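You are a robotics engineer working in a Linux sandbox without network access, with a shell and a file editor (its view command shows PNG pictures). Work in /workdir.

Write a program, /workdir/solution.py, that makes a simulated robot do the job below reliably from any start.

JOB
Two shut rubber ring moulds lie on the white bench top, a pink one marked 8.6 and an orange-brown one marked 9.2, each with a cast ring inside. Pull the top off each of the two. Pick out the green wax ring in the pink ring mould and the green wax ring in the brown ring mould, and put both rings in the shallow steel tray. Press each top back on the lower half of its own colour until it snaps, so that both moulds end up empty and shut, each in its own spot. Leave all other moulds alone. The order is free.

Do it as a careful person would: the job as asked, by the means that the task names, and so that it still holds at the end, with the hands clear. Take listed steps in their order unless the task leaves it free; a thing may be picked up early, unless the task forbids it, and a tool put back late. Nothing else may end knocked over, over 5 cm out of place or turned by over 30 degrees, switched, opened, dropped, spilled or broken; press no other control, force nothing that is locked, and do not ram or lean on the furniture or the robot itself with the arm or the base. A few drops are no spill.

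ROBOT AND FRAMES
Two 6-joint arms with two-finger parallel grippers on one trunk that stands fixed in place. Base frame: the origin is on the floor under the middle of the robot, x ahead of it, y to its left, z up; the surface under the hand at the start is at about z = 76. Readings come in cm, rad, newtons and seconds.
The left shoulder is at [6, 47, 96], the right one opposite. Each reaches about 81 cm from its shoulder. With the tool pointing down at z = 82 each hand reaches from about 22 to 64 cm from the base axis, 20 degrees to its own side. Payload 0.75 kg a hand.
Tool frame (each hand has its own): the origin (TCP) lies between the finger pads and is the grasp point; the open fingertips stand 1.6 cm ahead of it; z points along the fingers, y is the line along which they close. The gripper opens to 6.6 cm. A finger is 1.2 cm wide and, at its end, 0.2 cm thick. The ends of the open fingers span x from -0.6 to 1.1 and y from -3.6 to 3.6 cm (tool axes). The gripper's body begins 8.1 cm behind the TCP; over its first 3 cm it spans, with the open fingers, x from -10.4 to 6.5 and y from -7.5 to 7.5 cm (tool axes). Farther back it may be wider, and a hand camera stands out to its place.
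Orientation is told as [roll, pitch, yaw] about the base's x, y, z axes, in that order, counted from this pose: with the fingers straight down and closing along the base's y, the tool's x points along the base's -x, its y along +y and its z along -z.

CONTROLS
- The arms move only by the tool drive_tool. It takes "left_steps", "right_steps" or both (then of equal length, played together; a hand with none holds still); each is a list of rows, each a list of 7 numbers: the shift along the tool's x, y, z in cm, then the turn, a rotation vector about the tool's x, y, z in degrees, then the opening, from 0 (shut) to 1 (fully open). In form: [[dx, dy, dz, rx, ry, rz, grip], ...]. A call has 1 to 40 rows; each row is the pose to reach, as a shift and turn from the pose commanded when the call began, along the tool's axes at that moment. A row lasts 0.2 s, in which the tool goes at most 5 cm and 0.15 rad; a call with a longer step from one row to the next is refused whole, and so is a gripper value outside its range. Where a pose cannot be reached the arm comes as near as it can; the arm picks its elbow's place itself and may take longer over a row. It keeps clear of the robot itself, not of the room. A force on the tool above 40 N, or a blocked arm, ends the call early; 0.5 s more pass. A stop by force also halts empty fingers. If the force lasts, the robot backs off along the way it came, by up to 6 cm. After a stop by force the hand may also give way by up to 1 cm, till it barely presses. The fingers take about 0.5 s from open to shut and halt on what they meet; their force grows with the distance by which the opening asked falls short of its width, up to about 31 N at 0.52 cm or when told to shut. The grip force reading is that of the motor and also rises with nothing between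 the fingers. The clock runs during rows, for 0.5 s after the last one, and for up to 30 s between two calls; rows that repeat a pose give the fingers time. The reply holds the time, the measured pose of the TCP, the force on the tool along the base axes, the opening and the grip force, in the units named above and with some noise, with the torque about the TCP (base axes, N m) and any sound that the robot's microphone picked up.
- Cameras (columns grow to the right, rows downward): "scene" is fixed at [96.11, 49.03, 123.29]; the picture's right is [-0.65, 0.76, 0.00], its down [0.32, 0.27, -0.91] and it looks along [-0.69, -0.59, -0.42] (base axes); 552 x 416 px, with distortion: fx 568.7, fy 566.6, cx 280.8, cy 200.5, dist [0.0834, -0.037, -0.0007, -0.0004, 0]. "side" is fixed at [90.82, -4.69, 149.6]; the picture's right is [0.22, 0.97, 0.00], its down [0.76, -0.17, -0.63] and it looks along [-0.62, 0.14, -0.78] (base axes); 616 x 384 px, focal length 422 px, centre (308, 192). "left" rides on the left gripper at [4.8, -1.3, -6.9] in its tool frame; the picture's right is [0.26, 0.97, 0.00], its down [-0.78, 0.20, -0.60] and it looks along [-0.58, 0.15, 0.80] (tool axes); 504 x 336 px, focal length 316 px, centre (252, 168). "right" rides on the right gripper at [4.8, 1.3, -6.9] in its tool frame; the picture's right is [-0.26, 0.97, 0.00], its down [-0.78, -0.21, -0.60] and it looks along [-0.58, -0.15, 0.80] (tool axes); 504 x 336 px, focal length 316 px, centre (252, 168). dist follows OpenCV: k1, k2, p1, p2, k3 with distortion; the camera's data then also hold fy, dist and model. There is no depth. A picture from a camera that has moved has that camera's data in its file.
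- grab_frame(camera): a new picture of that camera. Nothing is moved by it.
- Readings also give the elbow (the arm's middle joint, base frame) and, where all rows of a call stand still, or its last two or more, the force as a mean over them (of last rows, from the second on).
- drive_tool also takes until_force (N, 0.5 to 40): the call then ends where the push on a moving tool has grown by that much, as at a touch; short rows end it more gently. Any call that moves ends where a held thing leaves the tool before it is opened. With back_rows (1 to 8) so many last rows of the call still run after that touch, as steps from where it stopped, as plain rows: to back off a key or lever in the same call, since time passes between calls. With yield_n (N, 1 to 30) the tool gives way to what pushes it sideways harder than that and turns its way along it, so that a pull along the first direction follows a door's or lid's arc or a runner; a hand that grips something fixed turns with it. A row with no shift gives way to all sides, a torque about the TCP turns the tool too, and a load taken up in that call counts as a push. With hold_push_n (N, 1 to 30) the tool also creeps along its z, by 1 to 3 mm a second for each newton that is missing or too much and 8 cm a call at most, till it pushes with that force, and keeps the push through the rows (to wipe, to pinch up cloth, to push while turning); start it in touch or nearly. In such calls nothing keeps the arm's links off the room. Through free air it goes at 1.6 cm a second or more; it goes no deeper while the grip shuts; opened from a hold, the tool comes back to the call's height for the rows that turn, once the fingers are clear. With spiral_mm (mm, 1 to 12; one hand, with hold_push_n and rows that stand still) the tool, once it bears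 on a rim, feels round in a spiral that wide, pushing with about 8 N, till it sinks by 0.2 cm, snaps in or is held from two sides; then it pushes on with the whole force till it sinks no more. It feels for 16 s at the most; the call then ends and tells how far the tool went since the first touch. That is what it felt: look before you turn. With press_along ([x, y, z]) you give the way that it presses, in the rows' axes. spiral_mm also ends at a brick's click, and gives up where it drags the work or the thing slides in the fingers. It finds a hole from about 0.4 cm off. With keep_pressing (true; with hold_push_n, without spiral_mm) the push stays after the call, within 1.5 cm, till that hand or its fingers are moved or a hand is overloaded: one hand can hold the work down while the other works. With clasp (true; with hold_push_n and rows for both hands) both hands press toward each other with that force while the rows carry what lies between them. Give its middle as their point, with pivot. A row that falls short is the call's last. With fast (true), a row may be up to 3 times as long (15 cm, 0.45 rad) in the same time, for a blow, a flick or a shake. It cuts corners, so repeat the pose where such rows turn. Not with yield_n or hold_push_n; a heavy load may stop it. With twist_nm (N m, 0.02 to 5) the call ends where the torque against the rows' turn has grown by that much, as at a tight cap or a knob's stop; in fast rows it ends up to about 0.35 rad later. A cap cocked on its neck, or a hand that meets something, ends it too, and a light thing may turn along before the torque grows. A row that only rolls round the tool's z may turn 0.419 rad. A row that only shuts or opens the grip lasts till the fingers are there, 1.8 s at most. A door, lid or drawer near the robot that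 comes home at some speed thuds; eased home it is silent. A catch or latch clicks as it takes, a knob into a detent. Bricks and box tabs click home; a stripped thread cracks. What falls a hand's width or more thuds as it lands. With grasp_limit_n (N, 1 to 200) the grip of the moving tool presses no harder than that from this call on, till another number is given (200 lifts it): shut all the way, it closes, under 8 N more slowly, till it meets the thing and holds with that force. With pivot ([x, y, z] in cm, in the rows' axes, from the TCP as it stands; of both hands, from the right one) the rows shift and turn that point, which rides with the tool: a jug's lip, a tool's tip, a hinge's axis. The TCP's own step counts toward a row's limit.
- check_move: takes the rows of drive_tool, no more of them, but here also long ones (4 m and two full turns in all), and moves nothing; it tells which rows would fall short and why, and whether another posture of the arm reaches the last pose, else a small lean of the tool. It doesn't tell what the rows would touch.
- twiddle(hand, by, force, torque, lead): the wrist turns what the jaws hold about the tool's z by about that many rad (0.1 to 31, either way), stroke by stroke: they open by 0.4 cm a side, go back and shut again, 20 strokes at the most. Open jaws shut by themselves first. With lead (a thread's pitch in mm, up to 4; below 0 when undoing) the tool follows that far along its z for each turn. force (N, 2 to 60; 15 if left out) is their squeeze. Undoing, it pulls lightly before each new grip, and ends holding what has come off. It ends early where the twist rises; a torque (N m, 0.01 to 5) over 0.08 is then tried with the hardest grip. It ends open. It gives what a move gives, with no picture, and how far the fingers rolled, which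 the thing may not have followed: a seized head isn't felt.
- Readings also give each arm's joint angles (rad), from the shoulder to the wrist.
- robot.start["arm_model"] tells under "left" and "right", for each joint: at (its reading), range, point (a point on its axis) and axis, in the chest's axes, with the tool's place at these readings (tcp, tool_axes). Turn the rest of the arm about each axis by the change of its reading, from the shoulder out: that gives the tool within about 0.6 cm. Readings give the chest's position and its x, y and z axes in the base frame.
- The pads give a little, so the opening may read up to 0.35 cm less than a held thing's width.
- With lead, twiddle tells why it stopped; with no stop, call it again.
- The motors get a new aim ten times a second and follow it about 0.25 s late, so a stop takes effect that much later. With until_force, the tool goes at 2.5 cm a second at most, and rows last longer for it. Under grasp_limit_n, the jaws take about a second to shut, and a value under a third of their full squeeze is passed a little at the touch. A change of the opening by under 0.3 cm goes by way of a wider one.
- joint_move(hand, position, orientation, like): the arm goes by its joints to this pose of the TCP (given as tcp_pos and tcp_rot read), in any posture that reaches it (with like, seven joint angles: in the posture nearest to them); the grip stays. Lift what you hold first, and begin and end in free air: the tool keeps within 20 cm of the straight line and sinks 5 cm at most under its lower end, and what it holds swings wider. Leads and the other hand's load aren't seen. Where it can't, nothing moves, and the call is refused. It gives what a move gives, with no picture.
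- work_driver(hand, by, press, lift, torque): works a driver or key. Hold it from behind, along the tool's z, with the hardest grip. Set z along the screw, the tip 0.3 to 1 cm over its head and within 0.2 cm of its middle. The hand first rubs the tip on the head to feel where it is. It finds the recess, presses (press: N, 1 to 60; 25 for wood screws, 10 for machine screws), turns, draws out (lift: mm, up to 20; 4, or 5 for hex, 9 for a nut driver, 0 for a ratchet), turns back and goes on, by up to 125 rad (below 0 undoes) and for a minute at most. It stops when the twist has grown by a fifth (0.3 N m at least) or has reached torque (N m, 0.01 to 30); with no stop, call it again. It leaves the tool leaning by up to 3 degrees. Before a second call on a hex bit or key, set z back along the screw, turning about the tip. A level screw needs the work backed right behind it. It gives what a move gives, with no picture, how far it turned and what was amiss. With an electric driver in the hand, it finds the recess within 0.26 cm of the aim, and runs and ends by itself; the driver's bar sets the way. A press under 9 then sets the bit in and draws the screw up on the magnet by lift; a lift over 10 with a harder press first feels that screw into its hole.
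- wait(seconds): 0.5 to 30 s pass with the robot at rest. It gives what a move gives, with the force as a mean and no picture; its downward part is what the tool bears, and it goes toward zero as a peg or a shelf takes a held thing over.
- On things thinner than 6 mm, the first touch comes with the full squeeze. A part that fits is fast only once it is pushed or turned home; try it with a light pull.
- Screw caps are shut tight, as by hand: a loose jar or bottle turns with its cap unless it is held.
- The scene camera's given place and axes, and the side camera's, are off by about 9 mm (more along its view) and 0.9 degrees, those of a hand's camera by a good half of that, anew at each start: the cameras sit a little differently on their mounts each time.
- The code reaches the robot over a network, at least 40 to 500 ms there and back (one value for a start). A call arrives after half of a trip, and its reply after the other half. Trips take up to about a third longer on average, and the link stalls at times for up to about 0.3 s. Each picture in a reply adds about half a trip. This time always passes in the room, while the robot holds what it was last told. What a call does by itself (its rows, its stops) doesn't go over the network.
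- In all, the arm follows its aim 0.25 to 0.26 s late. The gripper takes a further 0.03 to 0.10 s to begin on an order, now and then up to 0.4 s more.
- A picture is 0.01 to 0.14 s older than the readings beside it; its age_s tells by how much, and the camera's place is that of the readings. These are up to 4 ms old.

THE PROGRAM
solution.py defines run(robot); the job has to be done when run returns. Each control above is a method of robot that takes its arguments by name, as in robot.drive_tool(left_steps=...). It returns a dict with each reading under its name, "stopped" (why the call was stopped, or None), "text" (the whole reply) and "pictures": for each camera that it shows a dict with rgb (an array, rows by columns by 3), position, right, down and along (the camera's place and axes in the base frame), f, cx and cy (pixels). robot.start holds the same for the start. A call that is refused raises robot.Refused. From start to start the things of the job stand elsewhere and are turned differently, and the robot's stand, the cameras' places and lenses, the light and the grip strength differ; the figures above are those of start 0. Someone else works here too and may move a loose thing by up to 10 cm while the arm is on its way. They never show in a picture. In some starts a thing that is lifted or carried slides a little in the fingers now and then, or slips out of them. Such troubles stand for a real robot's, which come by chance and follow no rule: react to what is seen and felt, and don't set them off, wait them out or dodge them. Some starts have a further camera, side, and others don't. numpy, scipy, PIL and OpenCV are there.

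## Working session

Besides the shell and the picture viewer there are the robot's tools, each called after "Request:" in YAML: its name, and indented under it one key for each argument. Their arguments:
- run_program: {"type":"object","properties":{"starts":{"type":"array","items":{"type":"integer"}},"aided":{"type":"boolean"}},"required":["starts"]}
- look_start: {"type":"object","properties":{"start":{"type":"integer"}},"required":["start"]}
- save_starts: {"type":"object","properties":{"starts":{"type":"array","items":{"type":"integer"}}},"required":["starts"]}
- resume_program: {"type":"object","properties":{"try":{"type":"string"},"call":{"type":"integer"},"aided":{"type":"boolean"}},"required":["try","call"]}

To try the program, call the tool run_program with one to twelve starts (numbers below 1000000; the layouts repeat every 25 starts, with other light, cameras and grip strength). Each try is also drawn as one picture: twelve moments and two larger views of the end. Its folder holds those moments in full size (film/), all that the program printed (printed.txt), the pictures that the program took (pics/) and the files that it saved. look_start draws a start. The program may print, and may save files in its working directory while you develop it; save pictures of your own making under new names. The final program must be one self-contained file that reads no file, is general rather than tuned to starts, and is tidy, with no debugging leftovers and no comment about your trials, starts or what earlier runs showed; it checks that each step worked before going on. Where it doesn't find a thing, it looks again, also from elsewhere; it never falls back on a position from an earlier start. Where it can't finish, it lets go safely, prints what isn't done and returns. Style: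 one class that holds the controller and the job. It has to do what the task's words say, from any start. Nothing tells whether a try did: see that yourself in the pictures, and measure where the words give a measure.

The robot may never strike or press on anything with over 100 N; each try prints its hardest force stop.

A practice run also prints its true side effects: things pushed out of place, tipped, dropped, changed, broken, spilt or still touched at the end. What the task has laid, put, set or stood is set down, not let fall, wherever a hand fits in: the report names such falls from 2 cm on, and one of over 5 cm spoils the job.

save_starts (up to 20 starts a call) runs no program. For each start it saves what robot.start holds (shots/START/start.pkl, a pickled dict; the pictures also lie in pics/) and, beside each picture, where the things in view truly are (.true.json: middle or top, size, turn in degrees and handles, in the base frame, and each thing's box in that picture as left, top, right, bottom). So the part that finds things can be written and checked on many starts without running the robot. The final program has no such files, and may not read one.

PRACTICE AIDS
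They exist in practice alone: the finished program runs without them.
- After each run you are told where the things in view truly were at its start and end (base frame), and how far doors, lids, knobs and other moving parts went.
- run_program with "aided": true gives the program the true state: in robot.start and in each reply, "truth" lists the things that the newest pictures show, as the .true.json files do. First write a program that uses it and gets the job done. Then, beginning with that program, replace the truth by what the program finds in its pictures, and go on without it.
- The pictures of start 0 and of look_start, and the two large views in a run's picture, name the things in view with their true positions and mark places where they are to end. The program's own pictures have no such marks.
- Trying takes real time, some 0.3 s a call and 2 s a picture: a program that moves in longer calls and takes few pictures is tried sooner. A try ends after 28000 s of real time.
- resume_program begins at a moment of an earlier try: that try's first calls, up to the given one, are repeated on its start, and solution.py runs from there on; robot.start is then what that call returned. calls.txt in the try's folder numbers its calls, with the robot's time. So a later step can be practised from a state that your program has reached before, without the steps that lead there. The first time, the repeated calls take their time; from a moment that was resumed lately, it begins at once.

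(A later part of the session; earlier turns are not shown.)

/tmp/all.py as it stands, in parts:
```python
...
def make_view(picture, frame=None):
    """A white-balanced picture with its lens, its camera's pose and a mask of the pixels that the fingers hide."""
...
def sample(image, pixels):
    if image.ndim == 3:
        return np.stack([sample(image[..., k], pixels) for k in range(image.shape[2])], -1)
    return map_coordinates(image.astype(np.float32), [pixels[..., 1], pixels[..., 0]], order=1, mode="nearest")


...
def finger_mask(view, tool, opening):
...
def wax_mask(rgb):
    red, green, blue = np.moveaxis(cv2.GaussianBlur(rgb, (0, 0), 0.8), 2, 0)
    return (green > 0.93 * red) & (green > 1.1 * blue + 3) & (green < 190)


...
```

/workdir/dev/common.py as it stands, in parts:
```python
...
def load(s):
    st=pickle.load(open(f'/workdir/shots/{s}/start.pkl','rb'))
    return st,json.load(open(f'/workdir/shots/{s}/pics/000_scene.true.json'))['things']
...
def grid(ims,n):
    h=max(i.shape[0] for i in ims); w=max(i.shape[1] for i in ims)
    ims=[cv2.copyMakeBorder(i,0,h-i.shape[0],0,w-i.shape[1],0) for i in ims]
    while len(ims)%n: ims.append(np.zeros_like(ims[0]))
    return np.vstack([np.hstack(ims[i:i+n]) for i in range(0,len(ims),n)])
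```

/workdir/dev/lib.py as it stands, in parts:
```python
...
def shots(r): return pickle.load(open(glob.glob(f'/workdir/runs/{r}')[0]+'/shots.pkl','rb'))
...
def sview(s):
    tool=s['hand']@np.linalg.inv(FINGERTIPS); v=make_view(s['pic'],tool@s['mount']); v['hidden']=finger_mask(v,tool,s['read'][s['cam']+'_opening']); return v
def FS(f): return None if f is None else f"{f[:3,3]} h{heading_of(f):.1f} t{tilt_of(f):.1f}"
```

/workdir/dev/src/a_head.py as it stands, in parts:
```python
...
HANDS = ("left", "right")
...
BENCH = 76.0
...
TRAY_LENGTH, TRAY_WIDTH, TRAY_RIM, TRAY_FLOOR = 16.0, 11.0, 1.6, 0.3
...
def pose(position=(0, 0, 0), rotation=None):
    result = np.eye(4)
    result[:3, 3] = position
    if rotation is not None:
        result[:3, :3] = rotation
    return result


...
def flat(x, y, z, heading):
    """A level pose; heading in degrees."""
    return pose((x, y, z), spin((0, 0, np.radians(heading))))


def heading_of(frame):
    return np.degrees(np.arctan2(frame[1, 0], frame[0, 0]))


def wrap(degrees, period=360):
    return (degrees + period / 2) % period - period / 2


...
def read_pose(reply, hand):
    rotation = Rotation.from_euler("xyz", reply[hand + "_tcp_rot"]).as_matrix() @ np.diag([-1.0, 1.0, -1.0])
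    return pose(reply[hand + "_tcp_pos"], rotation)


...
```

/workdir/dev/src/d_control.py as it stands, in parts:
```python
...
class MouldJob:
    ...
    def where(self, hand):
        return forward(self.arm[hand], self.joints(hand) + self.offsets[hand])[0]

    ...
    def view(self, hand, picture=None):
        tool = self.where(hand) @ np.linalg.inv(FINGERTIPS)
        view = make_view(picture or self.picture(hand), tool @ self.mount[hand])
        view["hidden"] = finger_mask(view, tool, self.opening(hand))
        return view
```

```bash
cd /workdir; cat dev/debug.py dev/x1.py dev/lib.py dev/sh.py
```

```text
import pickle, time, traceback
np.set_printoptions(precision=2, suppress=True, linewidth=200)
def LOG(*a): print(*a, file=open("log.txt", "a"))
def FS(f): return None if f is None else f"{f[:3,3]} h{heading_of(f):.1f} t{tilt_of(f):.1f}"
class Counting:
    def __init__(self, robot): self._r = robot; self.n = 0; self.start = robot.start; self.Refused = robot.Refused
    def __getattr__(self, k):
        f = getattr(self._r, k)
        def call(**kw): self.n += 1; return f(**kw)
        return call
def resume(robot, path):
    j = Debug.__new__(Debug); j.__dict__.update(pickle.load(open(path, 'rb'))); j.robot = Counting(robot); j.shots = []
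    if 'left_tcp_pos' in robot.start: j.reply = robot.start
    return j
class Debug(MouldJob):
    def __init__(self, robot):
        robot = Counting(robot)
        self.shots = []; self.track = []; self.truth = robot.start.get('truth'); self.seen = {}
        super().__init__(robot); self.note(robot.start)
        pickle.dump({k: v for k, v in robot.start.items()}, open('start.pkl', 'wb'))
    def note(self, r):
        if r.get('truth'):
            self.truth = r['truth']
            for t in self.truth:
                if t['name'] in ('ring mould', 'mould top', 'wax ring') or 'tray' in t['name']:
                    if 'centre' not in t or t['centre'][0] > 70 or abs(t['centre'][1]) > 40: continue
                    line = f"      T {t['name']} {t['centre']} yaw {t.get('yaw')} tilt {t.get('tilt')} z {t.get('foot_top_z')}"
                    if line not in self.seen: LOG(line)
                    self.seen[line] = 1
    def caller(self):
        return '/'.join(f.name for f in traceback.extract_stack() if f.name in MouldJob.__dict__ and f.name not in ('drive', 'move', 'picture', 'view', 'attempt', 'work'))
    def move(self, hand, *targets, **kw):
        h0 = self.heard
        try: super().move(hand, *targets, **kw)
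        finally:
            w = self.where(hand); t = targets[-1]
            LOG(f"{self.reply['time']:.1f} {self.caller()} {hand} {t[:3,3]} {stance(self.arm[hand], t).round()} err {w[:3,3]-t[:3,3]} {np.degrees(gap(w,t)[1]):.1f} F{self.reply[hand+'_force']} o {self.opening(hand)} {self.heard[len(h0):]} {self.reply['stopped'] or ''}")
            self.note(self.reply)
    def drive(self, hand, *a, **kw):
        super().drive(hand, *a, **kw); q = self.joints(hand)
        self.track.append((hand, q, inverse(self.arm[hand], self.command[hand] @ FINGERTIPS, q), self.reply[hand + '_force'], self.reply[hand + '_wrist_torque'], self.reply['time']))
    def grip(self, hand, *a, **kw):
        h0 = self.heard; r = super().grip(hand, *a, **kw)
        LOG(f"{self.reply['time']:.1f} grip {hand} {a} -> {r} gf {self.reply[hand+'_gripper_force']} at {self.where(hand)[:3,3]} {self.heard[len(h0):]}"); self.note(self.reply)
        return r
    def picture(self, camera):
        r = self.robot.grab_frame(camera=camera); p = dict(r['pictures'][camera]); self.note(r)
        s = dict(cam=camera, tag=self.caller()[-32:], pic=p, read={k: v for k, v in self.reply.items() if k not in ('pictures', 'text', 'truth')}, truth=r.get('truth'), place=dict(self.place))
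        if camera in HANDS: s.update(hand=self.where(camera), mount=self.mount[camera], joints=self.joints(camera))
        LOG(f"   picture {len(self.shots)} {camera}"); self.shots.append(s)
        return p
    def sight(self, view, colour, kind, *a, **kw):
        f = super().sight(view, colour, kind, *a, **kw); LOG('   sight', colour, kind, FS(f)); return f
    def save(self):
        pickle.dump(self.shots, open('shots.pkl', 'wb')); pickle.dump(self.track, open('track.pkl', 'wb'))
    def checkpoint(self, name):
        pickle.dump({k: v for k, v in self.__dict__.items() if k not in ('robot', 'shots')}, open(name + '.pkl', 'wb')); LOG('CHECKPOINT', name, self.reply['time'], 'call', self.robot.n)
def run(robot):
    j = Debug(robot)
    try:
        j.glance(robot.start['pictures'].values()); j.fit_cameras(); t=time.process_time(); j.fit_joints(); LOG('cpu',time.process_time()-t)
        K=('brown','whole'); up=lambda f,z: shifted(f,(0,0,z))
        def approach(h,key,hold,d=6):
            j.travel(h, up(viewpoint(j.place[key]@hold,d),1), BENCH+5); j.sight(j.view(h),*key); return j.place[key]@hold
        j.park('left')
        t=approach('right',K,grasp((-2,0,.75),0,42)); j.settle('right',t@pose((0,0,-3)),.3); j.settle('right',t,.15,1); j.grip('right',0); j.grip('right',0,200,10)
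        hold=grasp((.2,0,2.5),0,-26)
        t=approach('left',K,hold); j.settle('left',up(t,1.5),.2); j.settle('left',t,.15,1); j.grip('left',0); j.view('left')
        t=j.where('left'); j.move('left',up(t,2.2),step=.4); j.view('right')
        j.place['brown','lower']=j.place[K]; F=j.place['brown','top']=shifted(j.place[K],(-8,3,0)); th=grasp((.2,0,.72),0,-26)
        j.move('left',shifted(t,(0,2.5,1.5)),up(F@th,3.3)); j.move('left',up(F@th,-.15),step=.7); j.grip('left',6.6); j.move('left',up(F@th,4)); j.view('left'); j.park('left')
        j.stay('right'); j.grip('right',6.6); j.move('right',j.where('right')@pose((0,0,-4)))
        K=('brown','lower'); j.checkpoint('open')
        t=approach('right',K,grasp((.2,0,1.78),0,0),5); j.grip('right',3.4); j.settle('right',up(t,.8),.15); j.t=t; j.checkpoint('ring')
        j.move('right',up(t,-.1),step=.3); j.view('right'); j.grip('right',0,15,8); j.view('right'); t=j.where('right')
        j.move('right',up(t,.6),step=.3); j.view('right'); j.move('right',up(t,2),step=.5); j.view('right')
        tr=[x for x in robot.start['truth'] if 'tray' in x['name'] and 'centre' in x][0]; c=np.array(tr['centre'])
        g=grasp((c[0]-1,c[1]-2,76.3),45,25); j.move('right',up(g,3.3)); j.view('right'); j.move('right',up(g,1.5),step=.5); j.move('right',up(g,.7),step=.3); j.view('right'); j.grip('right',3.6); j.move('right',up(g,4)); j.grip('right',6.6)
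        j.look_at('right',c,0,0,16)
        j.look_at('right',j.place[K][:3,3],0,0,9); j.park('right')
        j.checkpoint('empty')
        approach('left',K,hold,5)
        t=approach('left',('brown','top'),th,5); j.settle('left',up(t,1.5),.2); j.settle('left',t,.15,1); j.grip('left',0); t=j.where('left'); j.move('left',up(t,3),step=1)
        v=j.view('left'); g=j.where('left')@np.linalg.inv(t)@j.place['brown','top']; f,e=fit_part(v,outline_rays(v,max(blobs(rubber_mask(v,'brown'),400),key=np.sum)),g,1.55,.3,1); LOG('inhand',FS(g),FS(f),np.mean(abs(e)<1.5))
        t=j.place[K]@pose((0,0,1.78))@np.linalg.inv(f)@j.where('left')
        j.move('left',up(t,1.2)); j.settle('left',up(t,.6),.1); j.t=t; j.checkpoint('above')
        j.heard=''
        for z in(.4,.2,0,-.1):
            j.move('left',up(t,z)); j.picture('side')
        for f in(6,10,14,18,22,26,30):
            if j.heard: break
            j.grip('left',0,200,f); j.picture('side')
        j.move('left',up(t,1),step=.4); j.picture('side'); j.move('left',up(t,0),step=.4); j.grip('left',6.6); j.park('left')
    except Exception: LOG(traceback.format_exc())
    finally: j.save()
import pickle,glob,json,sys
from common import grid,load
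open('/tmp/all.py','w').write(''.join(open(f).read() for f in sorted(glob.glob('/workdir/dev/src/*.py')))); exec(compile(open('/tmp/all.py').read(),'/tmp/all.py','exec'))
np.set_printoptions(precision=2,suppress=True,linewidth=170)
def shots(r): return pickle.load(open(glob.glob(f'/workdir/runs/{r}')[0]+'/shots.pkl','rb'))
def draw(im,view,frame,h,col=(0,255,0),L=6.8,W=5.0):
    P=apply(frame,[[a*L/2,b*W/2,z] for z in(0,h) for a,b in((1,1),(1,-1),(-1,-1),(-1,1))]); u=np.clip(np.round(project(view,P)),-5000,5000).astype(int)
    for i in range(4):
        for a,b in((i,(i+1)%4),(4+i,4+(i+1)%4),(i,i+4)): cv2.line(im,tuple(map(int,u[a])),tuple(map(int,u[b])),col,1)
def LOG(*a): print(*a)
def runfile(r,n): return pickle.load(open(glob.glob(f'/workdir/runs/{r}')[0]+f'/{n}.pkl','rb'))
def sview(s):
    tool=s['hand']@np.linalg.inv(FINGERTIPS); v=make_view(s['pic'],tool@s['mount']); v['hidden']=finger_mask(v,tool,s['read'][s['cam']+'_opening']); return v
def FS(f): return None if f is None else f"{f[:3,3]} h{heading_of(f):.1f} t{tilt_of(f):.1f}"
import sys; sys.path.insert(0,'/workdir/dev')
from common import *
run=glob.glob(f'/workdir/runs/{sys.argv[1]}*')[0]
S=pickle.load(open(run+'/shots.pkl','rb'))
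sel=eval(sys.argv[2]) if len(sys.argv)>2 else range(len(S))
n=int(sys.argv[3]) if len(sys.argv)>3 else 3
k=float(sys.argv[4]) if len(sys.argv)>4 else 1
ims=[]
for i in sel:
    if i>=len(S): continue
    s=S[i]; im=s['pic']['rgb'][:,:,::-1].copy(); im=cv2.resize(im,None,fx=k,fy=k,interpolation=cv2.INTER_CUBIC if k>1 else cv2.INTER_AREA); cv2.putText(im,f"{i} {s['cam']} {s['tag']}",(5,18),0,0.55,(0,255,255),2); ims.append(im)
cv2.imwrite('/workdir/view/s.png',grid(ims,n)); print(len(S))
```

```bash
cd /workdir; python3 dev/sh.py 014_start13 "range(12,30)" 4 0.8; cat runs/014_start13/log.txt | cut -c1-170 | tail -120; cat dev/common.py
```

```text
35
   picture 14 left
71.1  left [40.07 -0.03 80.44] [ 90. -26.] err [-0.49  0.35 -1.97] 1.8 F[3.9, -8.4, -21.3] o 4.94 pop 
      T ring mould [39.6, 0.2, 77.0] yaw 2.0 tilt 0 z [76.0, 78.1]
      T mould top [39.6, 0.2, 78.8] yaw 1.0 tilt 3 z [77.8, 79.7]
      T mould top [39.7, 0.2, 79.2] yaw 1.0 tilt 3 z [78.3, 80.2]
   picture 15 right
72.8  left [32.1   2.96 79.88] [ 90. -26.] err [ 0.16 -0.03  0.12] 0.2 F[10.8, -12.6, -6.6] o 4.94  
      T ring mould [39.7, 0.1, 77.0] yaw 2.0 tilt 0 z [76.0, 78.1]
      T mould top [32.2, 2.8, 80.3] yaw 1.0 tilt 1 z [79.4, 81.1]
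74.7  left [32.1   2.96 76.43] [ 90. -26.] err [-0.03 -0.05  0.18] 0.3 F[3.2, -2.4, 7.0] o 4.94  
      T ring mould [39.7, 0.1, 77.0] yaw 1.0 tilt 0 z [76.0, 78.1]
      T mould top [32.1, 2.8, 76.9] yaw 0.0 tilt 1 z [76.0, 77.7]
76.0 grip left (6.6,) -> 6.55 gf 0.0 at [32.02  3.01 76.52] 
      T mould top [32.1, 2.8, 76.8] yaw 1.0 tilt 0 z [76.0, 77.5]
77.1  left [32.1   2.96 80.58] [ 90. -26.] err [ 0.07 -0.19  0.17] 0.2 F[-1.2, 1.3, -8.8] o 6.55  
      T wax ring [39.7, 1.2, 77.6] yaw 1.0 tilt 4 z [76.9, 78.3]
   picture 16 left
83.1 park/travel left [34.03 33.99 92.  ] [-30.   0.] err [ 0.1  -0.07  0.11] 0.2 F[12.3, -6.0, 1.5] o 6.55  
      T ring mould [39.7, 0.0, 77.0] yaw 1.0 tilt 0 z [76.0, 78.1]
      T wax ring [39.7, 1.1, 77.6] yaw 1.0 tilt 4 z [76.9, 78.3]
85.7 grip right (6.6,) -> 6.56 gf 0.1 at [39.6  -2.07 76.87] 
      T ring mould [39.7, 0.0, 77.0] yaw 2.0 tilt 0 z [76.0, 78.0]
86.8  right [39.56 -4.71 79.87] [90. 41.] err [ 0.09 -0.05  0.28] 0.2 F[9.6, 9.7, -9.1] o 6.56  
CHECKPOINT open 86.8 call 54
89.3 travel right [40.11 -2.53 82.94] [90. -0.] err [-0.   -0.05 -0.1 ] 0.2 F[-15.2, -21.9, -1.1] o 6.56  
   picture 17 right
   sight brown lower [39.64 -0.14 76.08] h90.7 t0.0
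90.9 grip right (3.4,) -> 3.35 gf 0.0 at [40.09 -2.61 82.9 ] 
92.0 settle right [39.64  0.06 78.66] [91.  0.] err [ 0.04 -0.14 -0.14] 0.1 F[-14.8, -23.7, 1.6] o 3.35  
92.8 settle right [39.64  0.06 78.66] [91.  0.] err [-0.01 -0.1  -0.14] 0.2 F[-15.6, -24.6, 2.1] o 3.35  
93.7 settle right [39.64  0.06 78.66] [91.  0.] err [ 0.04 -0.03 -0.14] 0.1 F[-2.0, -3.8, -3.1] o 3.35  
CHECKPOINT ring 93.7 call 60
95.0  right [39.64  0.06 77.76] [91.  0.] err [ 0.1  -0.07  0.  ] 0.2 F[3.8, 4.7, 7.2] o 3.35  
   picture 18 right
96.6 grip right (0, 15, 8) -> 2.22 gf 11.6 at [39.67 -0.1  77.76] 
      T ring mould [39.8, 0.0, 77.0] yaw -1.0 tilt 0 z [76.0, 78.0]
      T wax ring [39.8, 1.1, 77.7] yaw 1.0 tilt 4 z [77.0, 78.4]
   picture 19 right
98.0  right [39.67 -0.1  78.36] [91. -0.] err [0.07 0.14 0.29] 0.1 F[14.3, 22.7, -5.6] o 2.2  
      T ring mould [39.7, 0.0, 77.0] yaw 0.0 tilt 0 z [76.0, 78.0]
      T wax ring [39.9, 1.3, 78.5] yaw 1.0 tilt 4 z [77.9, 79.2]
      T wax ring [39.9, 1.3, 78.7] yaw 1.0 tilt 4 z [78.0, 79.4]
   picture 20 right
99.5  right [39.67 -0.1  79.76] [91. -0.] err [-0.06 -0.01 -0.01] 0.1 F[13.8, 21.5, -5.4] o 2.2  
      T wax ring [39.8, 1.1, 79.6] yaw 1.0 tilt 4 z [78.9, 80.3]
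   picture 21 right
102.1  right [52.2  0.3 79.6] [45. 25.] err [-0.03 -0.19 -0.14] 0.4 F[-16.2, -18.5, 4.1] o 2.2  
      T wax ring [53.0, 1.2, 79.7] yaw -44.0 tilt 21 z [78.4, 80.9]
      T wax ring [53.1, 1.2, 79.7] yaw -44.0 tilt 21 z [78.4, 80.9]
   picture 22 right
103.9  right [52.2  0.3 77.8] [45. 25.] err [-0.07 -0.09 -0.19] 0.1 F[5.0, 3.5, 5.0] o 2.2  
      T wax ring [52.9, 1.3, 77.9] yaw -45.0 tilt 21 z [76.6, 79.1]
105.2  right [52.2  0.3 77. ] [45. 25.] err [0.05 0.06 0.27] 0.2 F[-16.3, -18.0, 5.6] o 2.2  
      T wax ring [53.1, 1.4, 77.5] yaw -45.0 tilt 20 z [76.3, 78.7]
      T wax ring [53.1, 1.5, 77.5] yaw -45.0 tilt 19 z [76.3, 78.7]
   picture 23 right
106.7 grip right (3.6,) -> 3.62 gf 0.1 at [52.21  0.34 77.05] 
      T wax ring [53.3, 1.7, 76.7] yaw -45.0 tilt 4 z [76.0, 77.4]
107.8  right [52.2  0.3 80.3] [45. 25.] err [-0.03  0.17  0.38] 0.3 F[-1.4, -0.6, -8.3] o 3.62  
109.1 grip right (6.6,) -> 6.59 gf 0.0 at [52.16  0.45 80.72] 
111.2 look_at/travel right [46.1  -5.12 88.96] [46. 10.] err [ 0.04 -0.    0.1 ] 0.3 F[17.3, 16.6, -2.4] o 6.59  
   picture 24 right
113.3 look_at/travel right [37.02 -3.79 83.82] [54.  0.] err [-0.09 -0.13 -0.16] 0.4 F[0.6, -0.2, 2.6] o 6.59  
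   picture 25 right
117.3 park/travel right [ 34.01 -34.01  92.  ] [30.  0.] err [-0.14  0.06  0.06] 0.3 F[11.0, 6.5, -2.5] o 6.59  
CHECKPOINT empty 117.3 call 81
122.0 travel left [39.64 -0.3  84.54] [ 91. -26.] err [-0.01  0.01 -0.17] 0.3 F[-11.5, 13.0, 2.7] o 6.55  
   picture 26 left
   sight brown lower [39.7  -0.2  75.98] h89.2 t0.0
124.2 travel left [32.1   2.6  82.54] [ 90. -26.] err [-0.01 -0.09  0.35] 0.2 F[12.1, -14.2, -4.1] o 6.55  
   picture 27 left
   sight brown top [32.1   2.65 75.92] h89.6 t0.0
125.5 settle left [32.1   2.85 78.14] [ 90. -26.] err [-0.17  0.01  0.19] 0.3 F[0.6, 0.1, 4.4] o 6.55  
126.5 settle left [32.1   2.85 78.14] [ 90. -26.] err [-0.11 -0.01  0.05] 0.2 F[-3.8, 5.4, 5.1] o 6.55  
127.5 settle left [32.1   2.85 76.64] [ 90. -26.] err [-0.03 -0.05  0.1 ] 0.3 F[-2.1, 1.4, 4.5] o 6.55  
129.3 grip left (0,) -> 4.91 gf 33.0 at [32.12  2.78 76.73] 
      T mould top [32.1, 2.8, 76.8] yaw 0.0 tilt 0 z [76.0, 77.6]
130.8  left [32.12  2.78 79.73] [ 89. -26.] err [-0.03  0.05  0.02] 0.4 F[-0.7, 1.4, -9.7] o 4.91  
      T mould top [32.1, 2.8, 79.8] yaw 0.0 tilt 1 z [79.0, 80.6]
   picture 28 left
inhand [32.07  2.7  78.93] h89.4 t0.3 [32.09  2.72 78.89] h89.3 t0.0 0.9776536312849162
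132.4  left [39.69 -0.09 79.82] [ 89. -26.] err [-0.15  0.22 -0.06] 0.3 F[-13.5, 13.8, 2.4] o 4.91  
      T mould top [39.6, 0.2, 79.8] yaw 0.0 tilt 1 z [79.0, 80.6]
133.3 settle left [39.69 -0.09 79.22] [ 89. -26.] err [-0.07  0.06  0.03] 0.4 F[-10.6, 10.5, 4.0] o 4.91  
      T mould top [39.7, 0.0, 79.3] yaw 0.0 tilt 1 z [78.5, 80.1]
134.3 settle left [39.69 -0.09 79.22] [ 89. -26.] err [-0.03 -0.04  0.09] 0.2 F[-3.1, 2.7, -2.4] o 4.91  
      T mould top [39.7, -0.1, 79.4] yaw 0.0 tilt 0 z [78.6, 80.2]
135.1 settle left [39.69 -0.09 79.22] [ 89. -26.] err [ 0.01 -0.05  0.1 ] 0.1 F[5.8, -7.1, -1.6] o 4.91  
      T mould top [39.8, -0.1, 79.4] yaw 0.0 tilt 1 z [78.6, 80.2]
136.0 settle left [39.69 -0.09 79.22] [ 89. -26.] err [ 0.02 -0.05  0.11] 0.1 F[3.1, -3.5, -1.0] o 4.91  
136.9 settle left [39.69 -0.09 79.22] [ 89. -26.] err [ 0.02 -0.05  0.11] 0.1 F[3.2, -3.8, -1.0] o 4.91  
CHECKPOINT above 136.9 call 97
137.8  left [39.69 -0.09 79.02] [ 89. -26.] err [ 0.01  0.07 -0.07] 0.4 F[-7.4, 6.9, 3.5] o 4.91  
      T mould top [39.8, 0.0, 79.0] yaw 0.0 tilt 1 z [78.2, 79.8]
      T mould top [39.8, 0.1, 79.0] yaw 0.0 tilt 1 z [78.2, 79.8]
   picture 29 side
138.9  left [39.69 -0.09 78.82] [ 89. -26.] err [-0.01  0.14 -0.14] 0.5 F[-8.0, 10.1, 4.3] o 4.91  
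      T ring mould [39.7, 0.1, 77.0] yaw 0.0 tilt 0 z [76.0, 78.0]
      T mould top [39.7, 0.1, 78.7] yaw 0.0 tilt 1 z [77.9, 79.6]
   picture 30 side
140.1  left [39.69 -0.09 78.62] [ 89. -26.] err [ 0.02  0.08 -0.01] 0.4 F[-5.8, 6.9, 6.7] o 4.91  
      T mould top [39.8, 0.0, 78.7] yaw 0.0 tilt 1 z [77.8, 79.5]
   picture 31 side
141.2  left [39.69 -0.09 78.52] [ 89. -26.] err [0.02 0.05 0.09] 0.3 F[-3.0, 3.9, 4.2] o 4.91  
   picture 32 side
142.7 grip left (0, 200, 6) -> 4.91 gf 33.3 at [39.67  0.01 78.49] snap
      T ring mould [39.7, 0.1, 77.0] yaw 0.0 tilt 1 z [76.0, 78.1]
      T mould top [39.7, 0.1, 78.5] yaw 0.0 tilt 1 z [77.7, 79.4]
   picture 33 side
144.3  left [39.69 -0.09 79.62] [ 89. -26.] err [-0.14  0.14 -0.21] 0.6 F[1.2, -2.0, -10.4] o 4.91  
      T ring mould [39.6, 0.1, 78.0] yaw 0.0 tilt 0 z [76.9, 79.0]
      T mould top [39.6, 0.1, 79.5] yaw 0.0 tilt 0 z [78.7, 80.3]
      T ring mould [39.6, 0.1, 78.0] yaw 0.0 tilt 0 z [77.0, 79.0]
   picture 34 side
145.8  left [39.69 -0.09 78.62] [ 89. -26.] err [-0.1   0.13 -0.14] 0.7 F[-7.9, 10.5, 4.8] o 4.91  
      T ring mould [39.6, 0.1, 77.0] yaw 0.0 tilt 0 z [76.0, 78.1]
      T mould top [39.6, 0.1, 78.5] yaw 0.0 tilt 0 z [77.8, 79.3]
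147.1 grip left (6.6,) -> 6.59 gf 0.0 at [39.64  0.07 78.45] 
      T ring mould [39.6, 0.1, 77.0] yaw 0.0 tilt 0 z [76.0, 78.0]
153.1 park/travel left [34.03 33.99 92.  ] [-30.   0.] err [-0.03  0.02  0.03] 0.2 F[12.6, -7.2, 0.7] o 6.59  
import json,pickle,numpy as np,cv2,glob
from scipy.spatial.transform import Rotation as Ro
np.set_printoptions(precision=2,suppress=True,linewidth=170)
R0=np.diag([-1.,1,-1])
def load(s):
    st=pickle.load(open(f'/workdir/shots/{s}/start.pkl','rb'))
    return st,json.load(open(f'/workdir/shots/{s}/pics/000_scene.true.json'))['things']
def proj(p,X):
    X=np.atleast_2d(X)-p['position']; x=X@p['right']; y=X@p['down']; z=X@p['along']; x=x/z;y=y/z
    if 'dist' in p:
        k1,k2,p1,p2,k3=p['dist']; r=x*x+y*y; k=1+k1*r+k2*r*r+k3*r**3
        x,y=x*k+2*p1*x*y+p2*(r+2*x*x),y*k+p1*(r+2*y*y)+2*p2*x*y
    return np.c_[p['f']*x+p['cx'],p.get('fy',p['f'])*y+p['cy']]
def Rz(a): return Ro.from_euler('z',a,degrees=True).as_matrix()
def drawbox(im,p,c,sz,yaw,z0,z1,k=1,col=(0,255,0)):
    P=np.array([[sx*sz[0]/2,sy*sz[1]/2,z] for z in(z0,z1) for sx,sy in((1,1),(1,-1),(-1,-1),(-1,1))])@Rz(yaw).T+[c[0],c[1],0]
    u=(proj(p,P)*k).astype(int)
    for i in range(4):
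        for a,b in((i,(i+1)%4),(4+i,4+(i+1)%4),(i,i+4)): cv2.line(im,tuple(map(int,u[a])),tuple(map(int,u[b])),col,1)
def grid(ims,n):
    h=max(i.shape[0] for i in ims); w=max(i.shape[1] for i in ims)
    ims=[cv2.copyMakeBorder(i,0,h-i.shape[0],0,w-i.shape[1],0) for i in ims]
    while len(ims)%n: ims.append(np.zeros_like(ims[0]))
    return np.vstack([np.hstack(ims[i:i+n]) for i in range(0,len(ims),n)])
```

View /workdir/view/s.png

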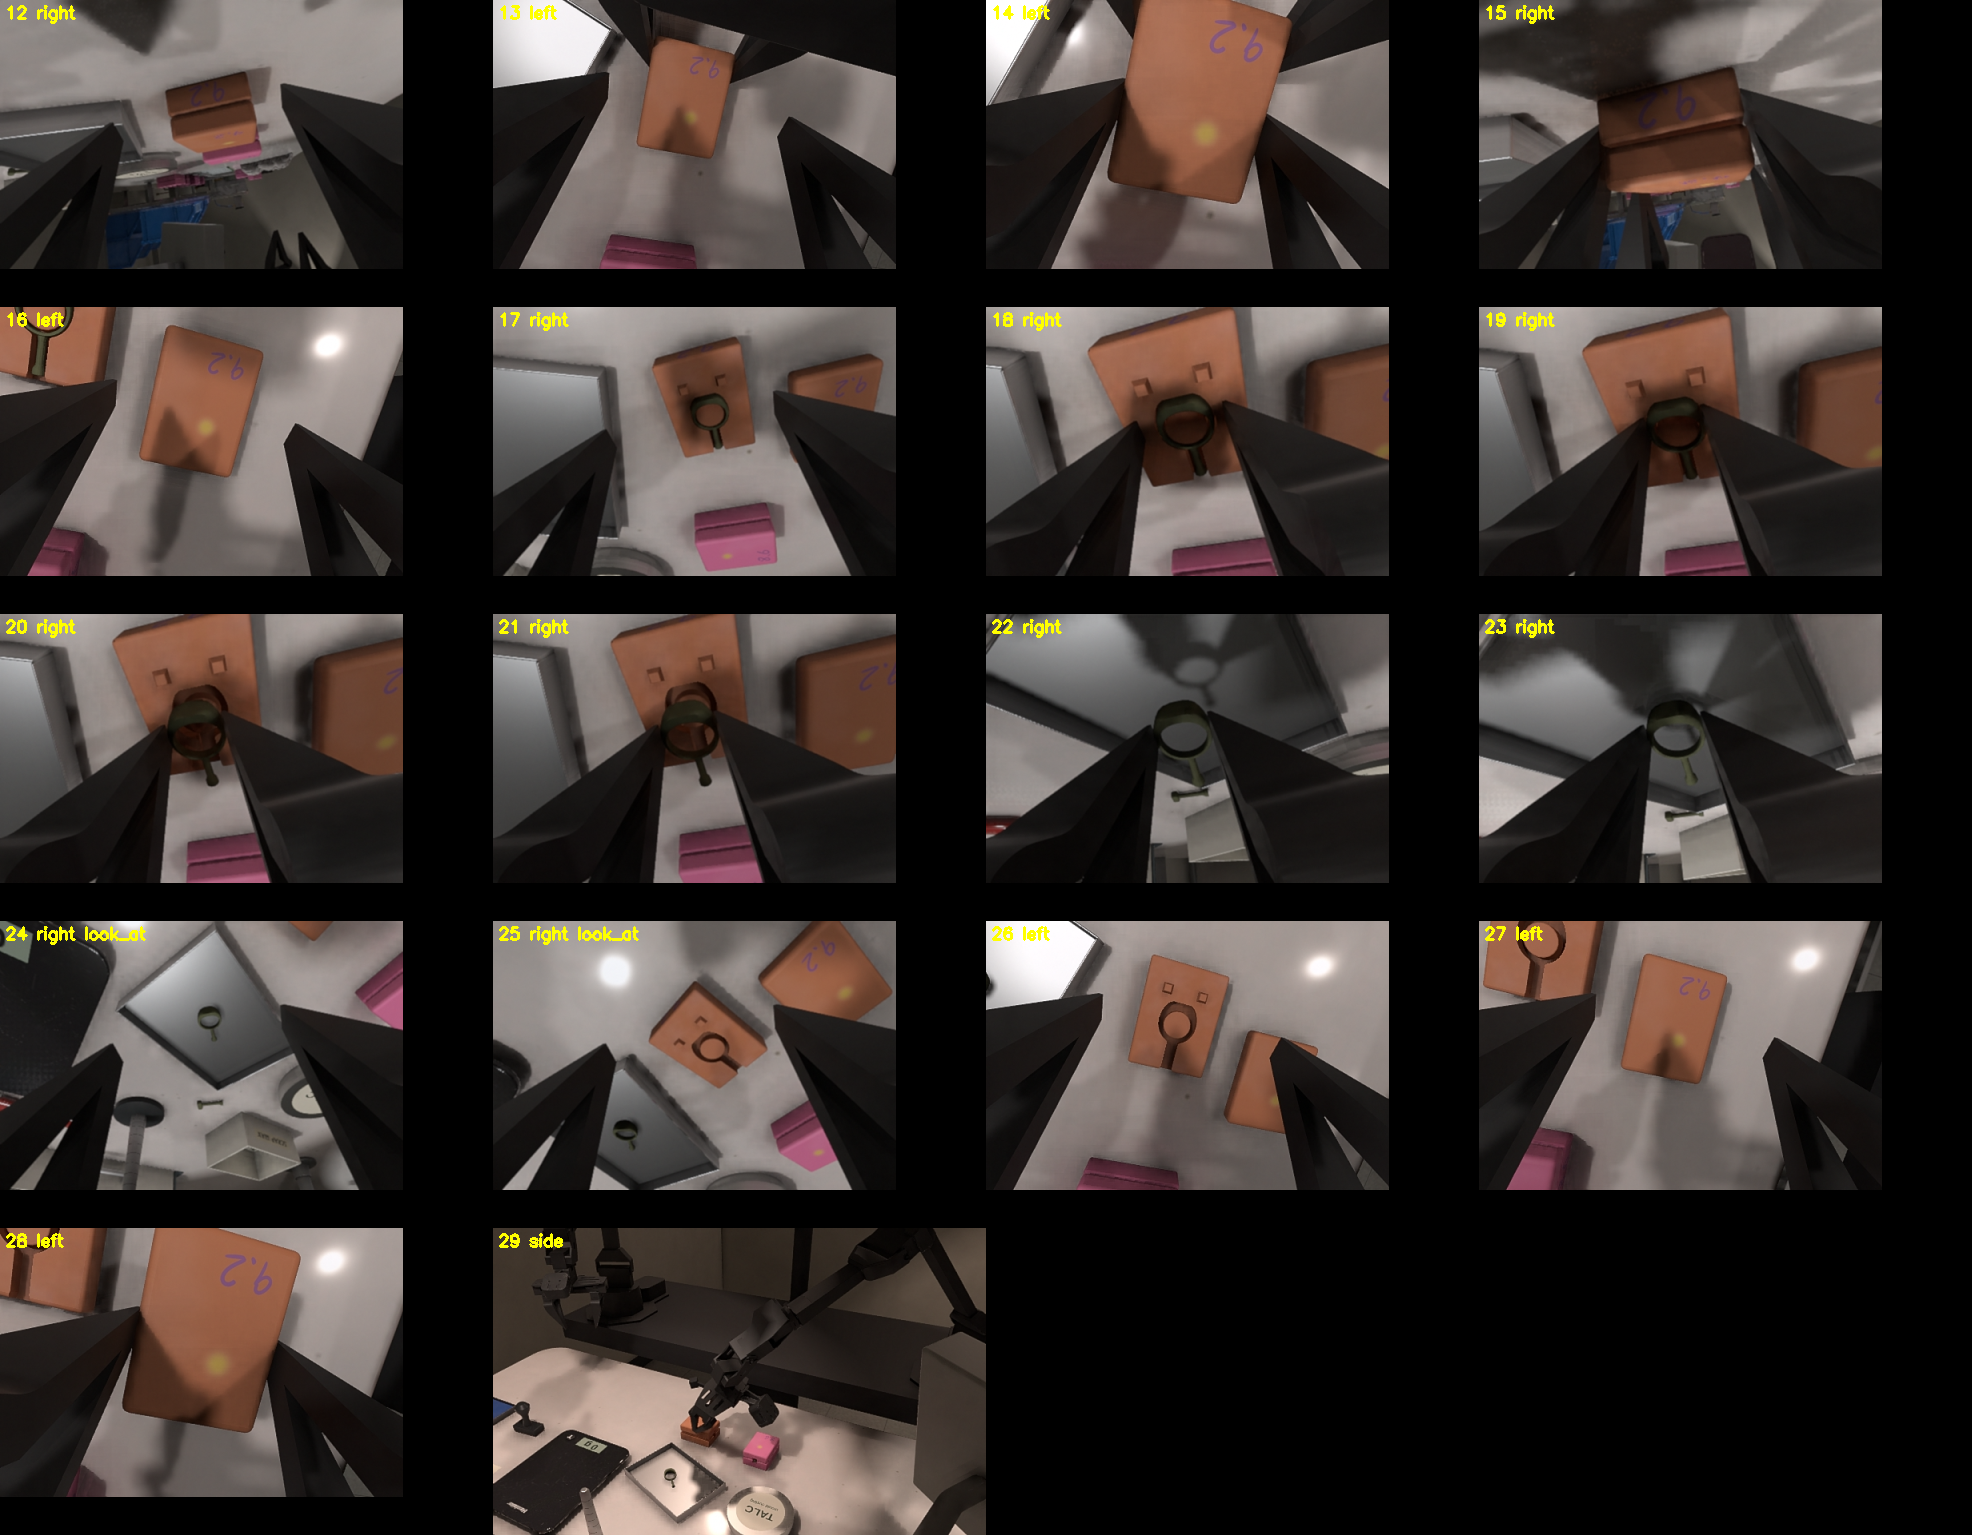

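View /workdir/start0/pics/000_side.png

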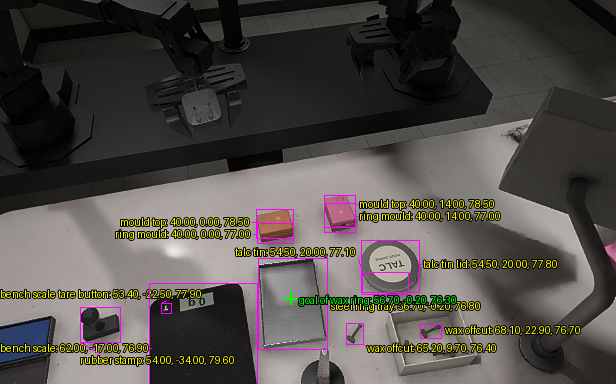

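```bash
cd /workdir; cat > dev/src/c_more.py <<'EOF'


def unwarp(view, image, frame, half, cell):
    """What an image shows on a square of a frame's xy plane, with x along the columns and cell cm to a pixel."""
    plane = view["lens"] @ (np.linalg.inv(view["pose"]) @ frame)[:3, [0, 1, 3]]
    plane = plane @ [[cell, 0, -half], [0, cell, -half], [0, 0, 1]]
    size = 2 * round(half / cell) + 1
    return cv2.warpPerspective(image.astype(np.float32), plane, (size, size),
                               flags=cv2.INTER_LINEAR | cv2.WARP_INVERSE_MAP)


def find_tray(view, middle, half=36, cell=0.2):
    """The pose at which the tray's rim and bottom edges fit the picture best, and how well (0 to 1)."""
    grey = np.log(cv2.GaussianBlur(view["rgb"].mean(2), (0, 0), 0.6) + 15)
    shown = cv2.erode(1 - view["hidden"].astype(np.uint8), np.ones((7, 7), np.uint8), borderValue=0)
    best = None, 0
    for heading in range(0, 180, 2):
        sides = 0
        for level in (TRAY_RIM, TRAY_FLOOR / 2):
            plane = flat(*middle[:2], BENCH + level, heading)
            slopes = np.abs(np.gradient(cv2.GaussianBlur(unwarp(view, grey, plane, half, cell), (3, 3), 0)))
            seen = unwarp(view, shown, plane, half, cell) > 0.9
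            support = []
            for axis, length, apart in ((0, TRAY_LENGTH, TRAY_WIDTH), (1, TRAY_WIDTH, TRAY_LENGTH)):
                edge = np.where(seen, np.clip((slopes[axis] - 3 * slopes[1 - axis]) / 0.03, 0, 1), np.float32(0.3))
                line = cv2.blur(edge, (round(length / cell), 1)[::1 - 2 * axis])
                support += [np.roll(line, way * round((apart / 2 - 0.15) / cell), axis) for way in (-1, 1)]
            sides = sides + np.array(support) / 2
        score = (sides.mean(0) + sides.min(0)) / 2
        row, column = np.unravel_index(score.argmax(), score.shape)
        if score.max() > best[1]:
            best = flat(*middle[:2], BENCH, heading) @ pose((column * cell - half, row * cell - half, 0)), score.max()
    return best


def find_rings(view, middle, half=12, cell=0.1):
    """The wax rings that lie level with a point: frames in the middle of the band, with x along the stem."""
    plane = flat(*middle, 0)
    wax = unwarp(view, wax_mask(view["rgb"]) & ~view["hidden"], plane, half, cell)
    x, y = np.meshgrid(*[np.arange(-3, 3.01, cell)] * 2)

    def share(where):
        return cv2.filter2D(wax, -1, where / where.sum())

    radius, angle = np.hypot(x, y), np.degrees(np.arctan2(y, x))
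    arcs = [share((np.abs(radius - 1.03) < 0.15) & (np.abs(wrap(angle - turn)) < 45)) for turn in range(0, 360, 90)]
    score = (np.mean(arcs, 0) + np.min(arcs, 0)) / 2 - share(radius < 0.5) - share(np.abs(radius - 1.9) < 0.2)
    rings = []
    while score.max() > 0.2:
        row, column = np.unravel_index(score.argmax(), score.shape)
        turns = np.radians(np.arange(0, 360, 4))
        stems = (column, row) + np.linspace(1.5, 2.7, 13)[:, None, None] / cell * np.c_[np.cos(turns), np.sin(turns)]
        turn = turns[gaussian_filter1d(sample(wax, stems).mean(0), 2, mode="wrap").argmax()]
        rings.append((plane @ flat(column * cell - half, row * cell - half, 0, np.degrees(turn)), score.max()))
        cv2.circle(score, (int(column), int(row)), round(1.5 / cell), 0, -1)
    return rings
EOF
cat > dev/t9.py <<'EOF'
from lib import *
import time
ims=[]
for s in range(0,25,2):
    st,T=load(s); tr=[t for t in T if 'tray' in t['name'] and 'centre' in t][0]
    out=[]
    for c,p in st['pictures'].items():
        v=make_view(p)
        if c in HANDS: v['hidden']=finger_mask(v,read_pose(st,c),6.6)
        t=time.process_time(); f,sc=find_tray(v,(50,0)); t=time.process_time()-t
        out.append(f"{c} {np.linalg.norm(f[:2,3]-tr['centre'][:2]):.1f} {wrap(heading_of(f)-tr['yaw'],90):.0f} s{sc:.2f}")
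    print(s,' | '.join(out),round(t,1))
S=shots('014_start13')
for i,z in ((17,77.9),(18,77.9),(24,76.7),(25,76.7),(25,77.9),(26,77.9),(29,76.7)):
    v=sview(S[i]) if S[i]['cam'] in HANDS else make_view(S[i]['pic']); r=find_rings(v,(48,0,z),20); print(i,[(FS(f),round(float(s),2)) for f,s in r])
    im=np.clip(v['rgb'][...,::-1],0,255).astype(np.uint8).copy(); im[wax_mask(v['rgb'])]=(0,255,0); ims.append(im)
f,sc=find_tray(sview(S[24]),(50,0)); print(FS(f),sc,[t for t in S[24]['truth'] if 'tray' in t['name']])
cv2.imwrite('/workdir/view/s.png',grid(ims[:4]+ims[5:6],3))
EOF
cd dev; python3 t9.py; nproc
```

```text
0 scene 0.4 2 s0.78 | right 4.4 -4 s0.55 | left 26.4 -6 s0.49 | side 1.0 0 s0.76 0.9
2 scene 5.0 2 s0.37 | right 1.8 4 s0.40 | left 23.5 -4 s0.41 | side 1.7 0 s0.85 0.8
4 scene 1.5 3 s0.62 | right 1.4 1 s0.41 | left 23.9 -11 s0.43 | side 0.7 1 s0.77 0.9
6 scene 2.1 -1 s0.67 | right 12.6 7 s0.43 | left 32.3 -13 s0.39 | side 2.0 1 s0.76 0.8
8 scene 1.3 1 s0.82 | right 1.0 3 s0.42 | left 23.1 -9 s0.44 | side 1.1 -3 s0.66 1.0
10 scene 0.7 0 s0.77 | right 1.1 0 s0.71 | left 28.3 0 s0.41 | side 1.5 0 s0.70 1.0
12 scene 2.3 0 s0.73 | right 1.8 -2 s0.39 | left 23.0 18 s0.42 | side 0.8 0 s0.87 0.8
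14 scene 2.8 2 s0.71 | right 0.5 2 s0.46 | left 27.5 -10 s0.48 | side 0.9 -2 s0.79 0.9
16 scene 0.7 1 s0.77 | right 2.5 -3 s0.44 | left 2.4 1 s0.43 | side 0.9 1 s0.77 0.8
18 scene 1.9 -1 s0.49 | right 1.3 -3 s0.44 | left 3.6 -1 s0.42 | side 0.4 -1 s0.70 0.8
20 scene 1.2 1 s0.73 | right 5.5 -3 s0.45 | left 2.7 9 s0.40 | side 0.8 1 s0.78 0.9
22 scene 2.1 0 s0.71 | right 30.5 16 s0.38 | left 22.3 6 s0.44 | side 0.7 0 s0.81 0.7
24 scene 3.4 -1 s0.73 | right 1.5 1 s0.42 | left 7.4 -9 s0.39 | side 0.6 1 s0.62 0.8
17 [('[39.5  0.1 77.9] h88.0 t0.0', 0.26)]
18 [('[39.6  0.2 77.9] h92.0 t0.0', 0.28)]
24 [('[52.9  0.9 76.7] h44.0 t0.0', 0.66)]
25 [('[53.   0.9 76.7] h48.0 t0.0', 0.73)]
25 [('[51.4  0.2 77.9] h48.0 t0.0', 0.54)]
26 []
29 [('[52.8  1.1 76.7] h-148.0 t0.0', 0.24)]
[53.21  1.81 76.  ] h70.0 t0.0 0.7043116 [{'name': 'steel ring tray', 'top': [53.2, 2.3, 76.3], 'size': [15.3, 10.3], 'yaw': 71.0}, {'name': 'steel ring tray', 'centre': [53.2, 2.3, 76.8], 'size': [16.0, 11.0, 1.6], 'yaw': 71.0, 'tilt': 0, 'foot_top_z': [76.0, 77.6]}]
2
```

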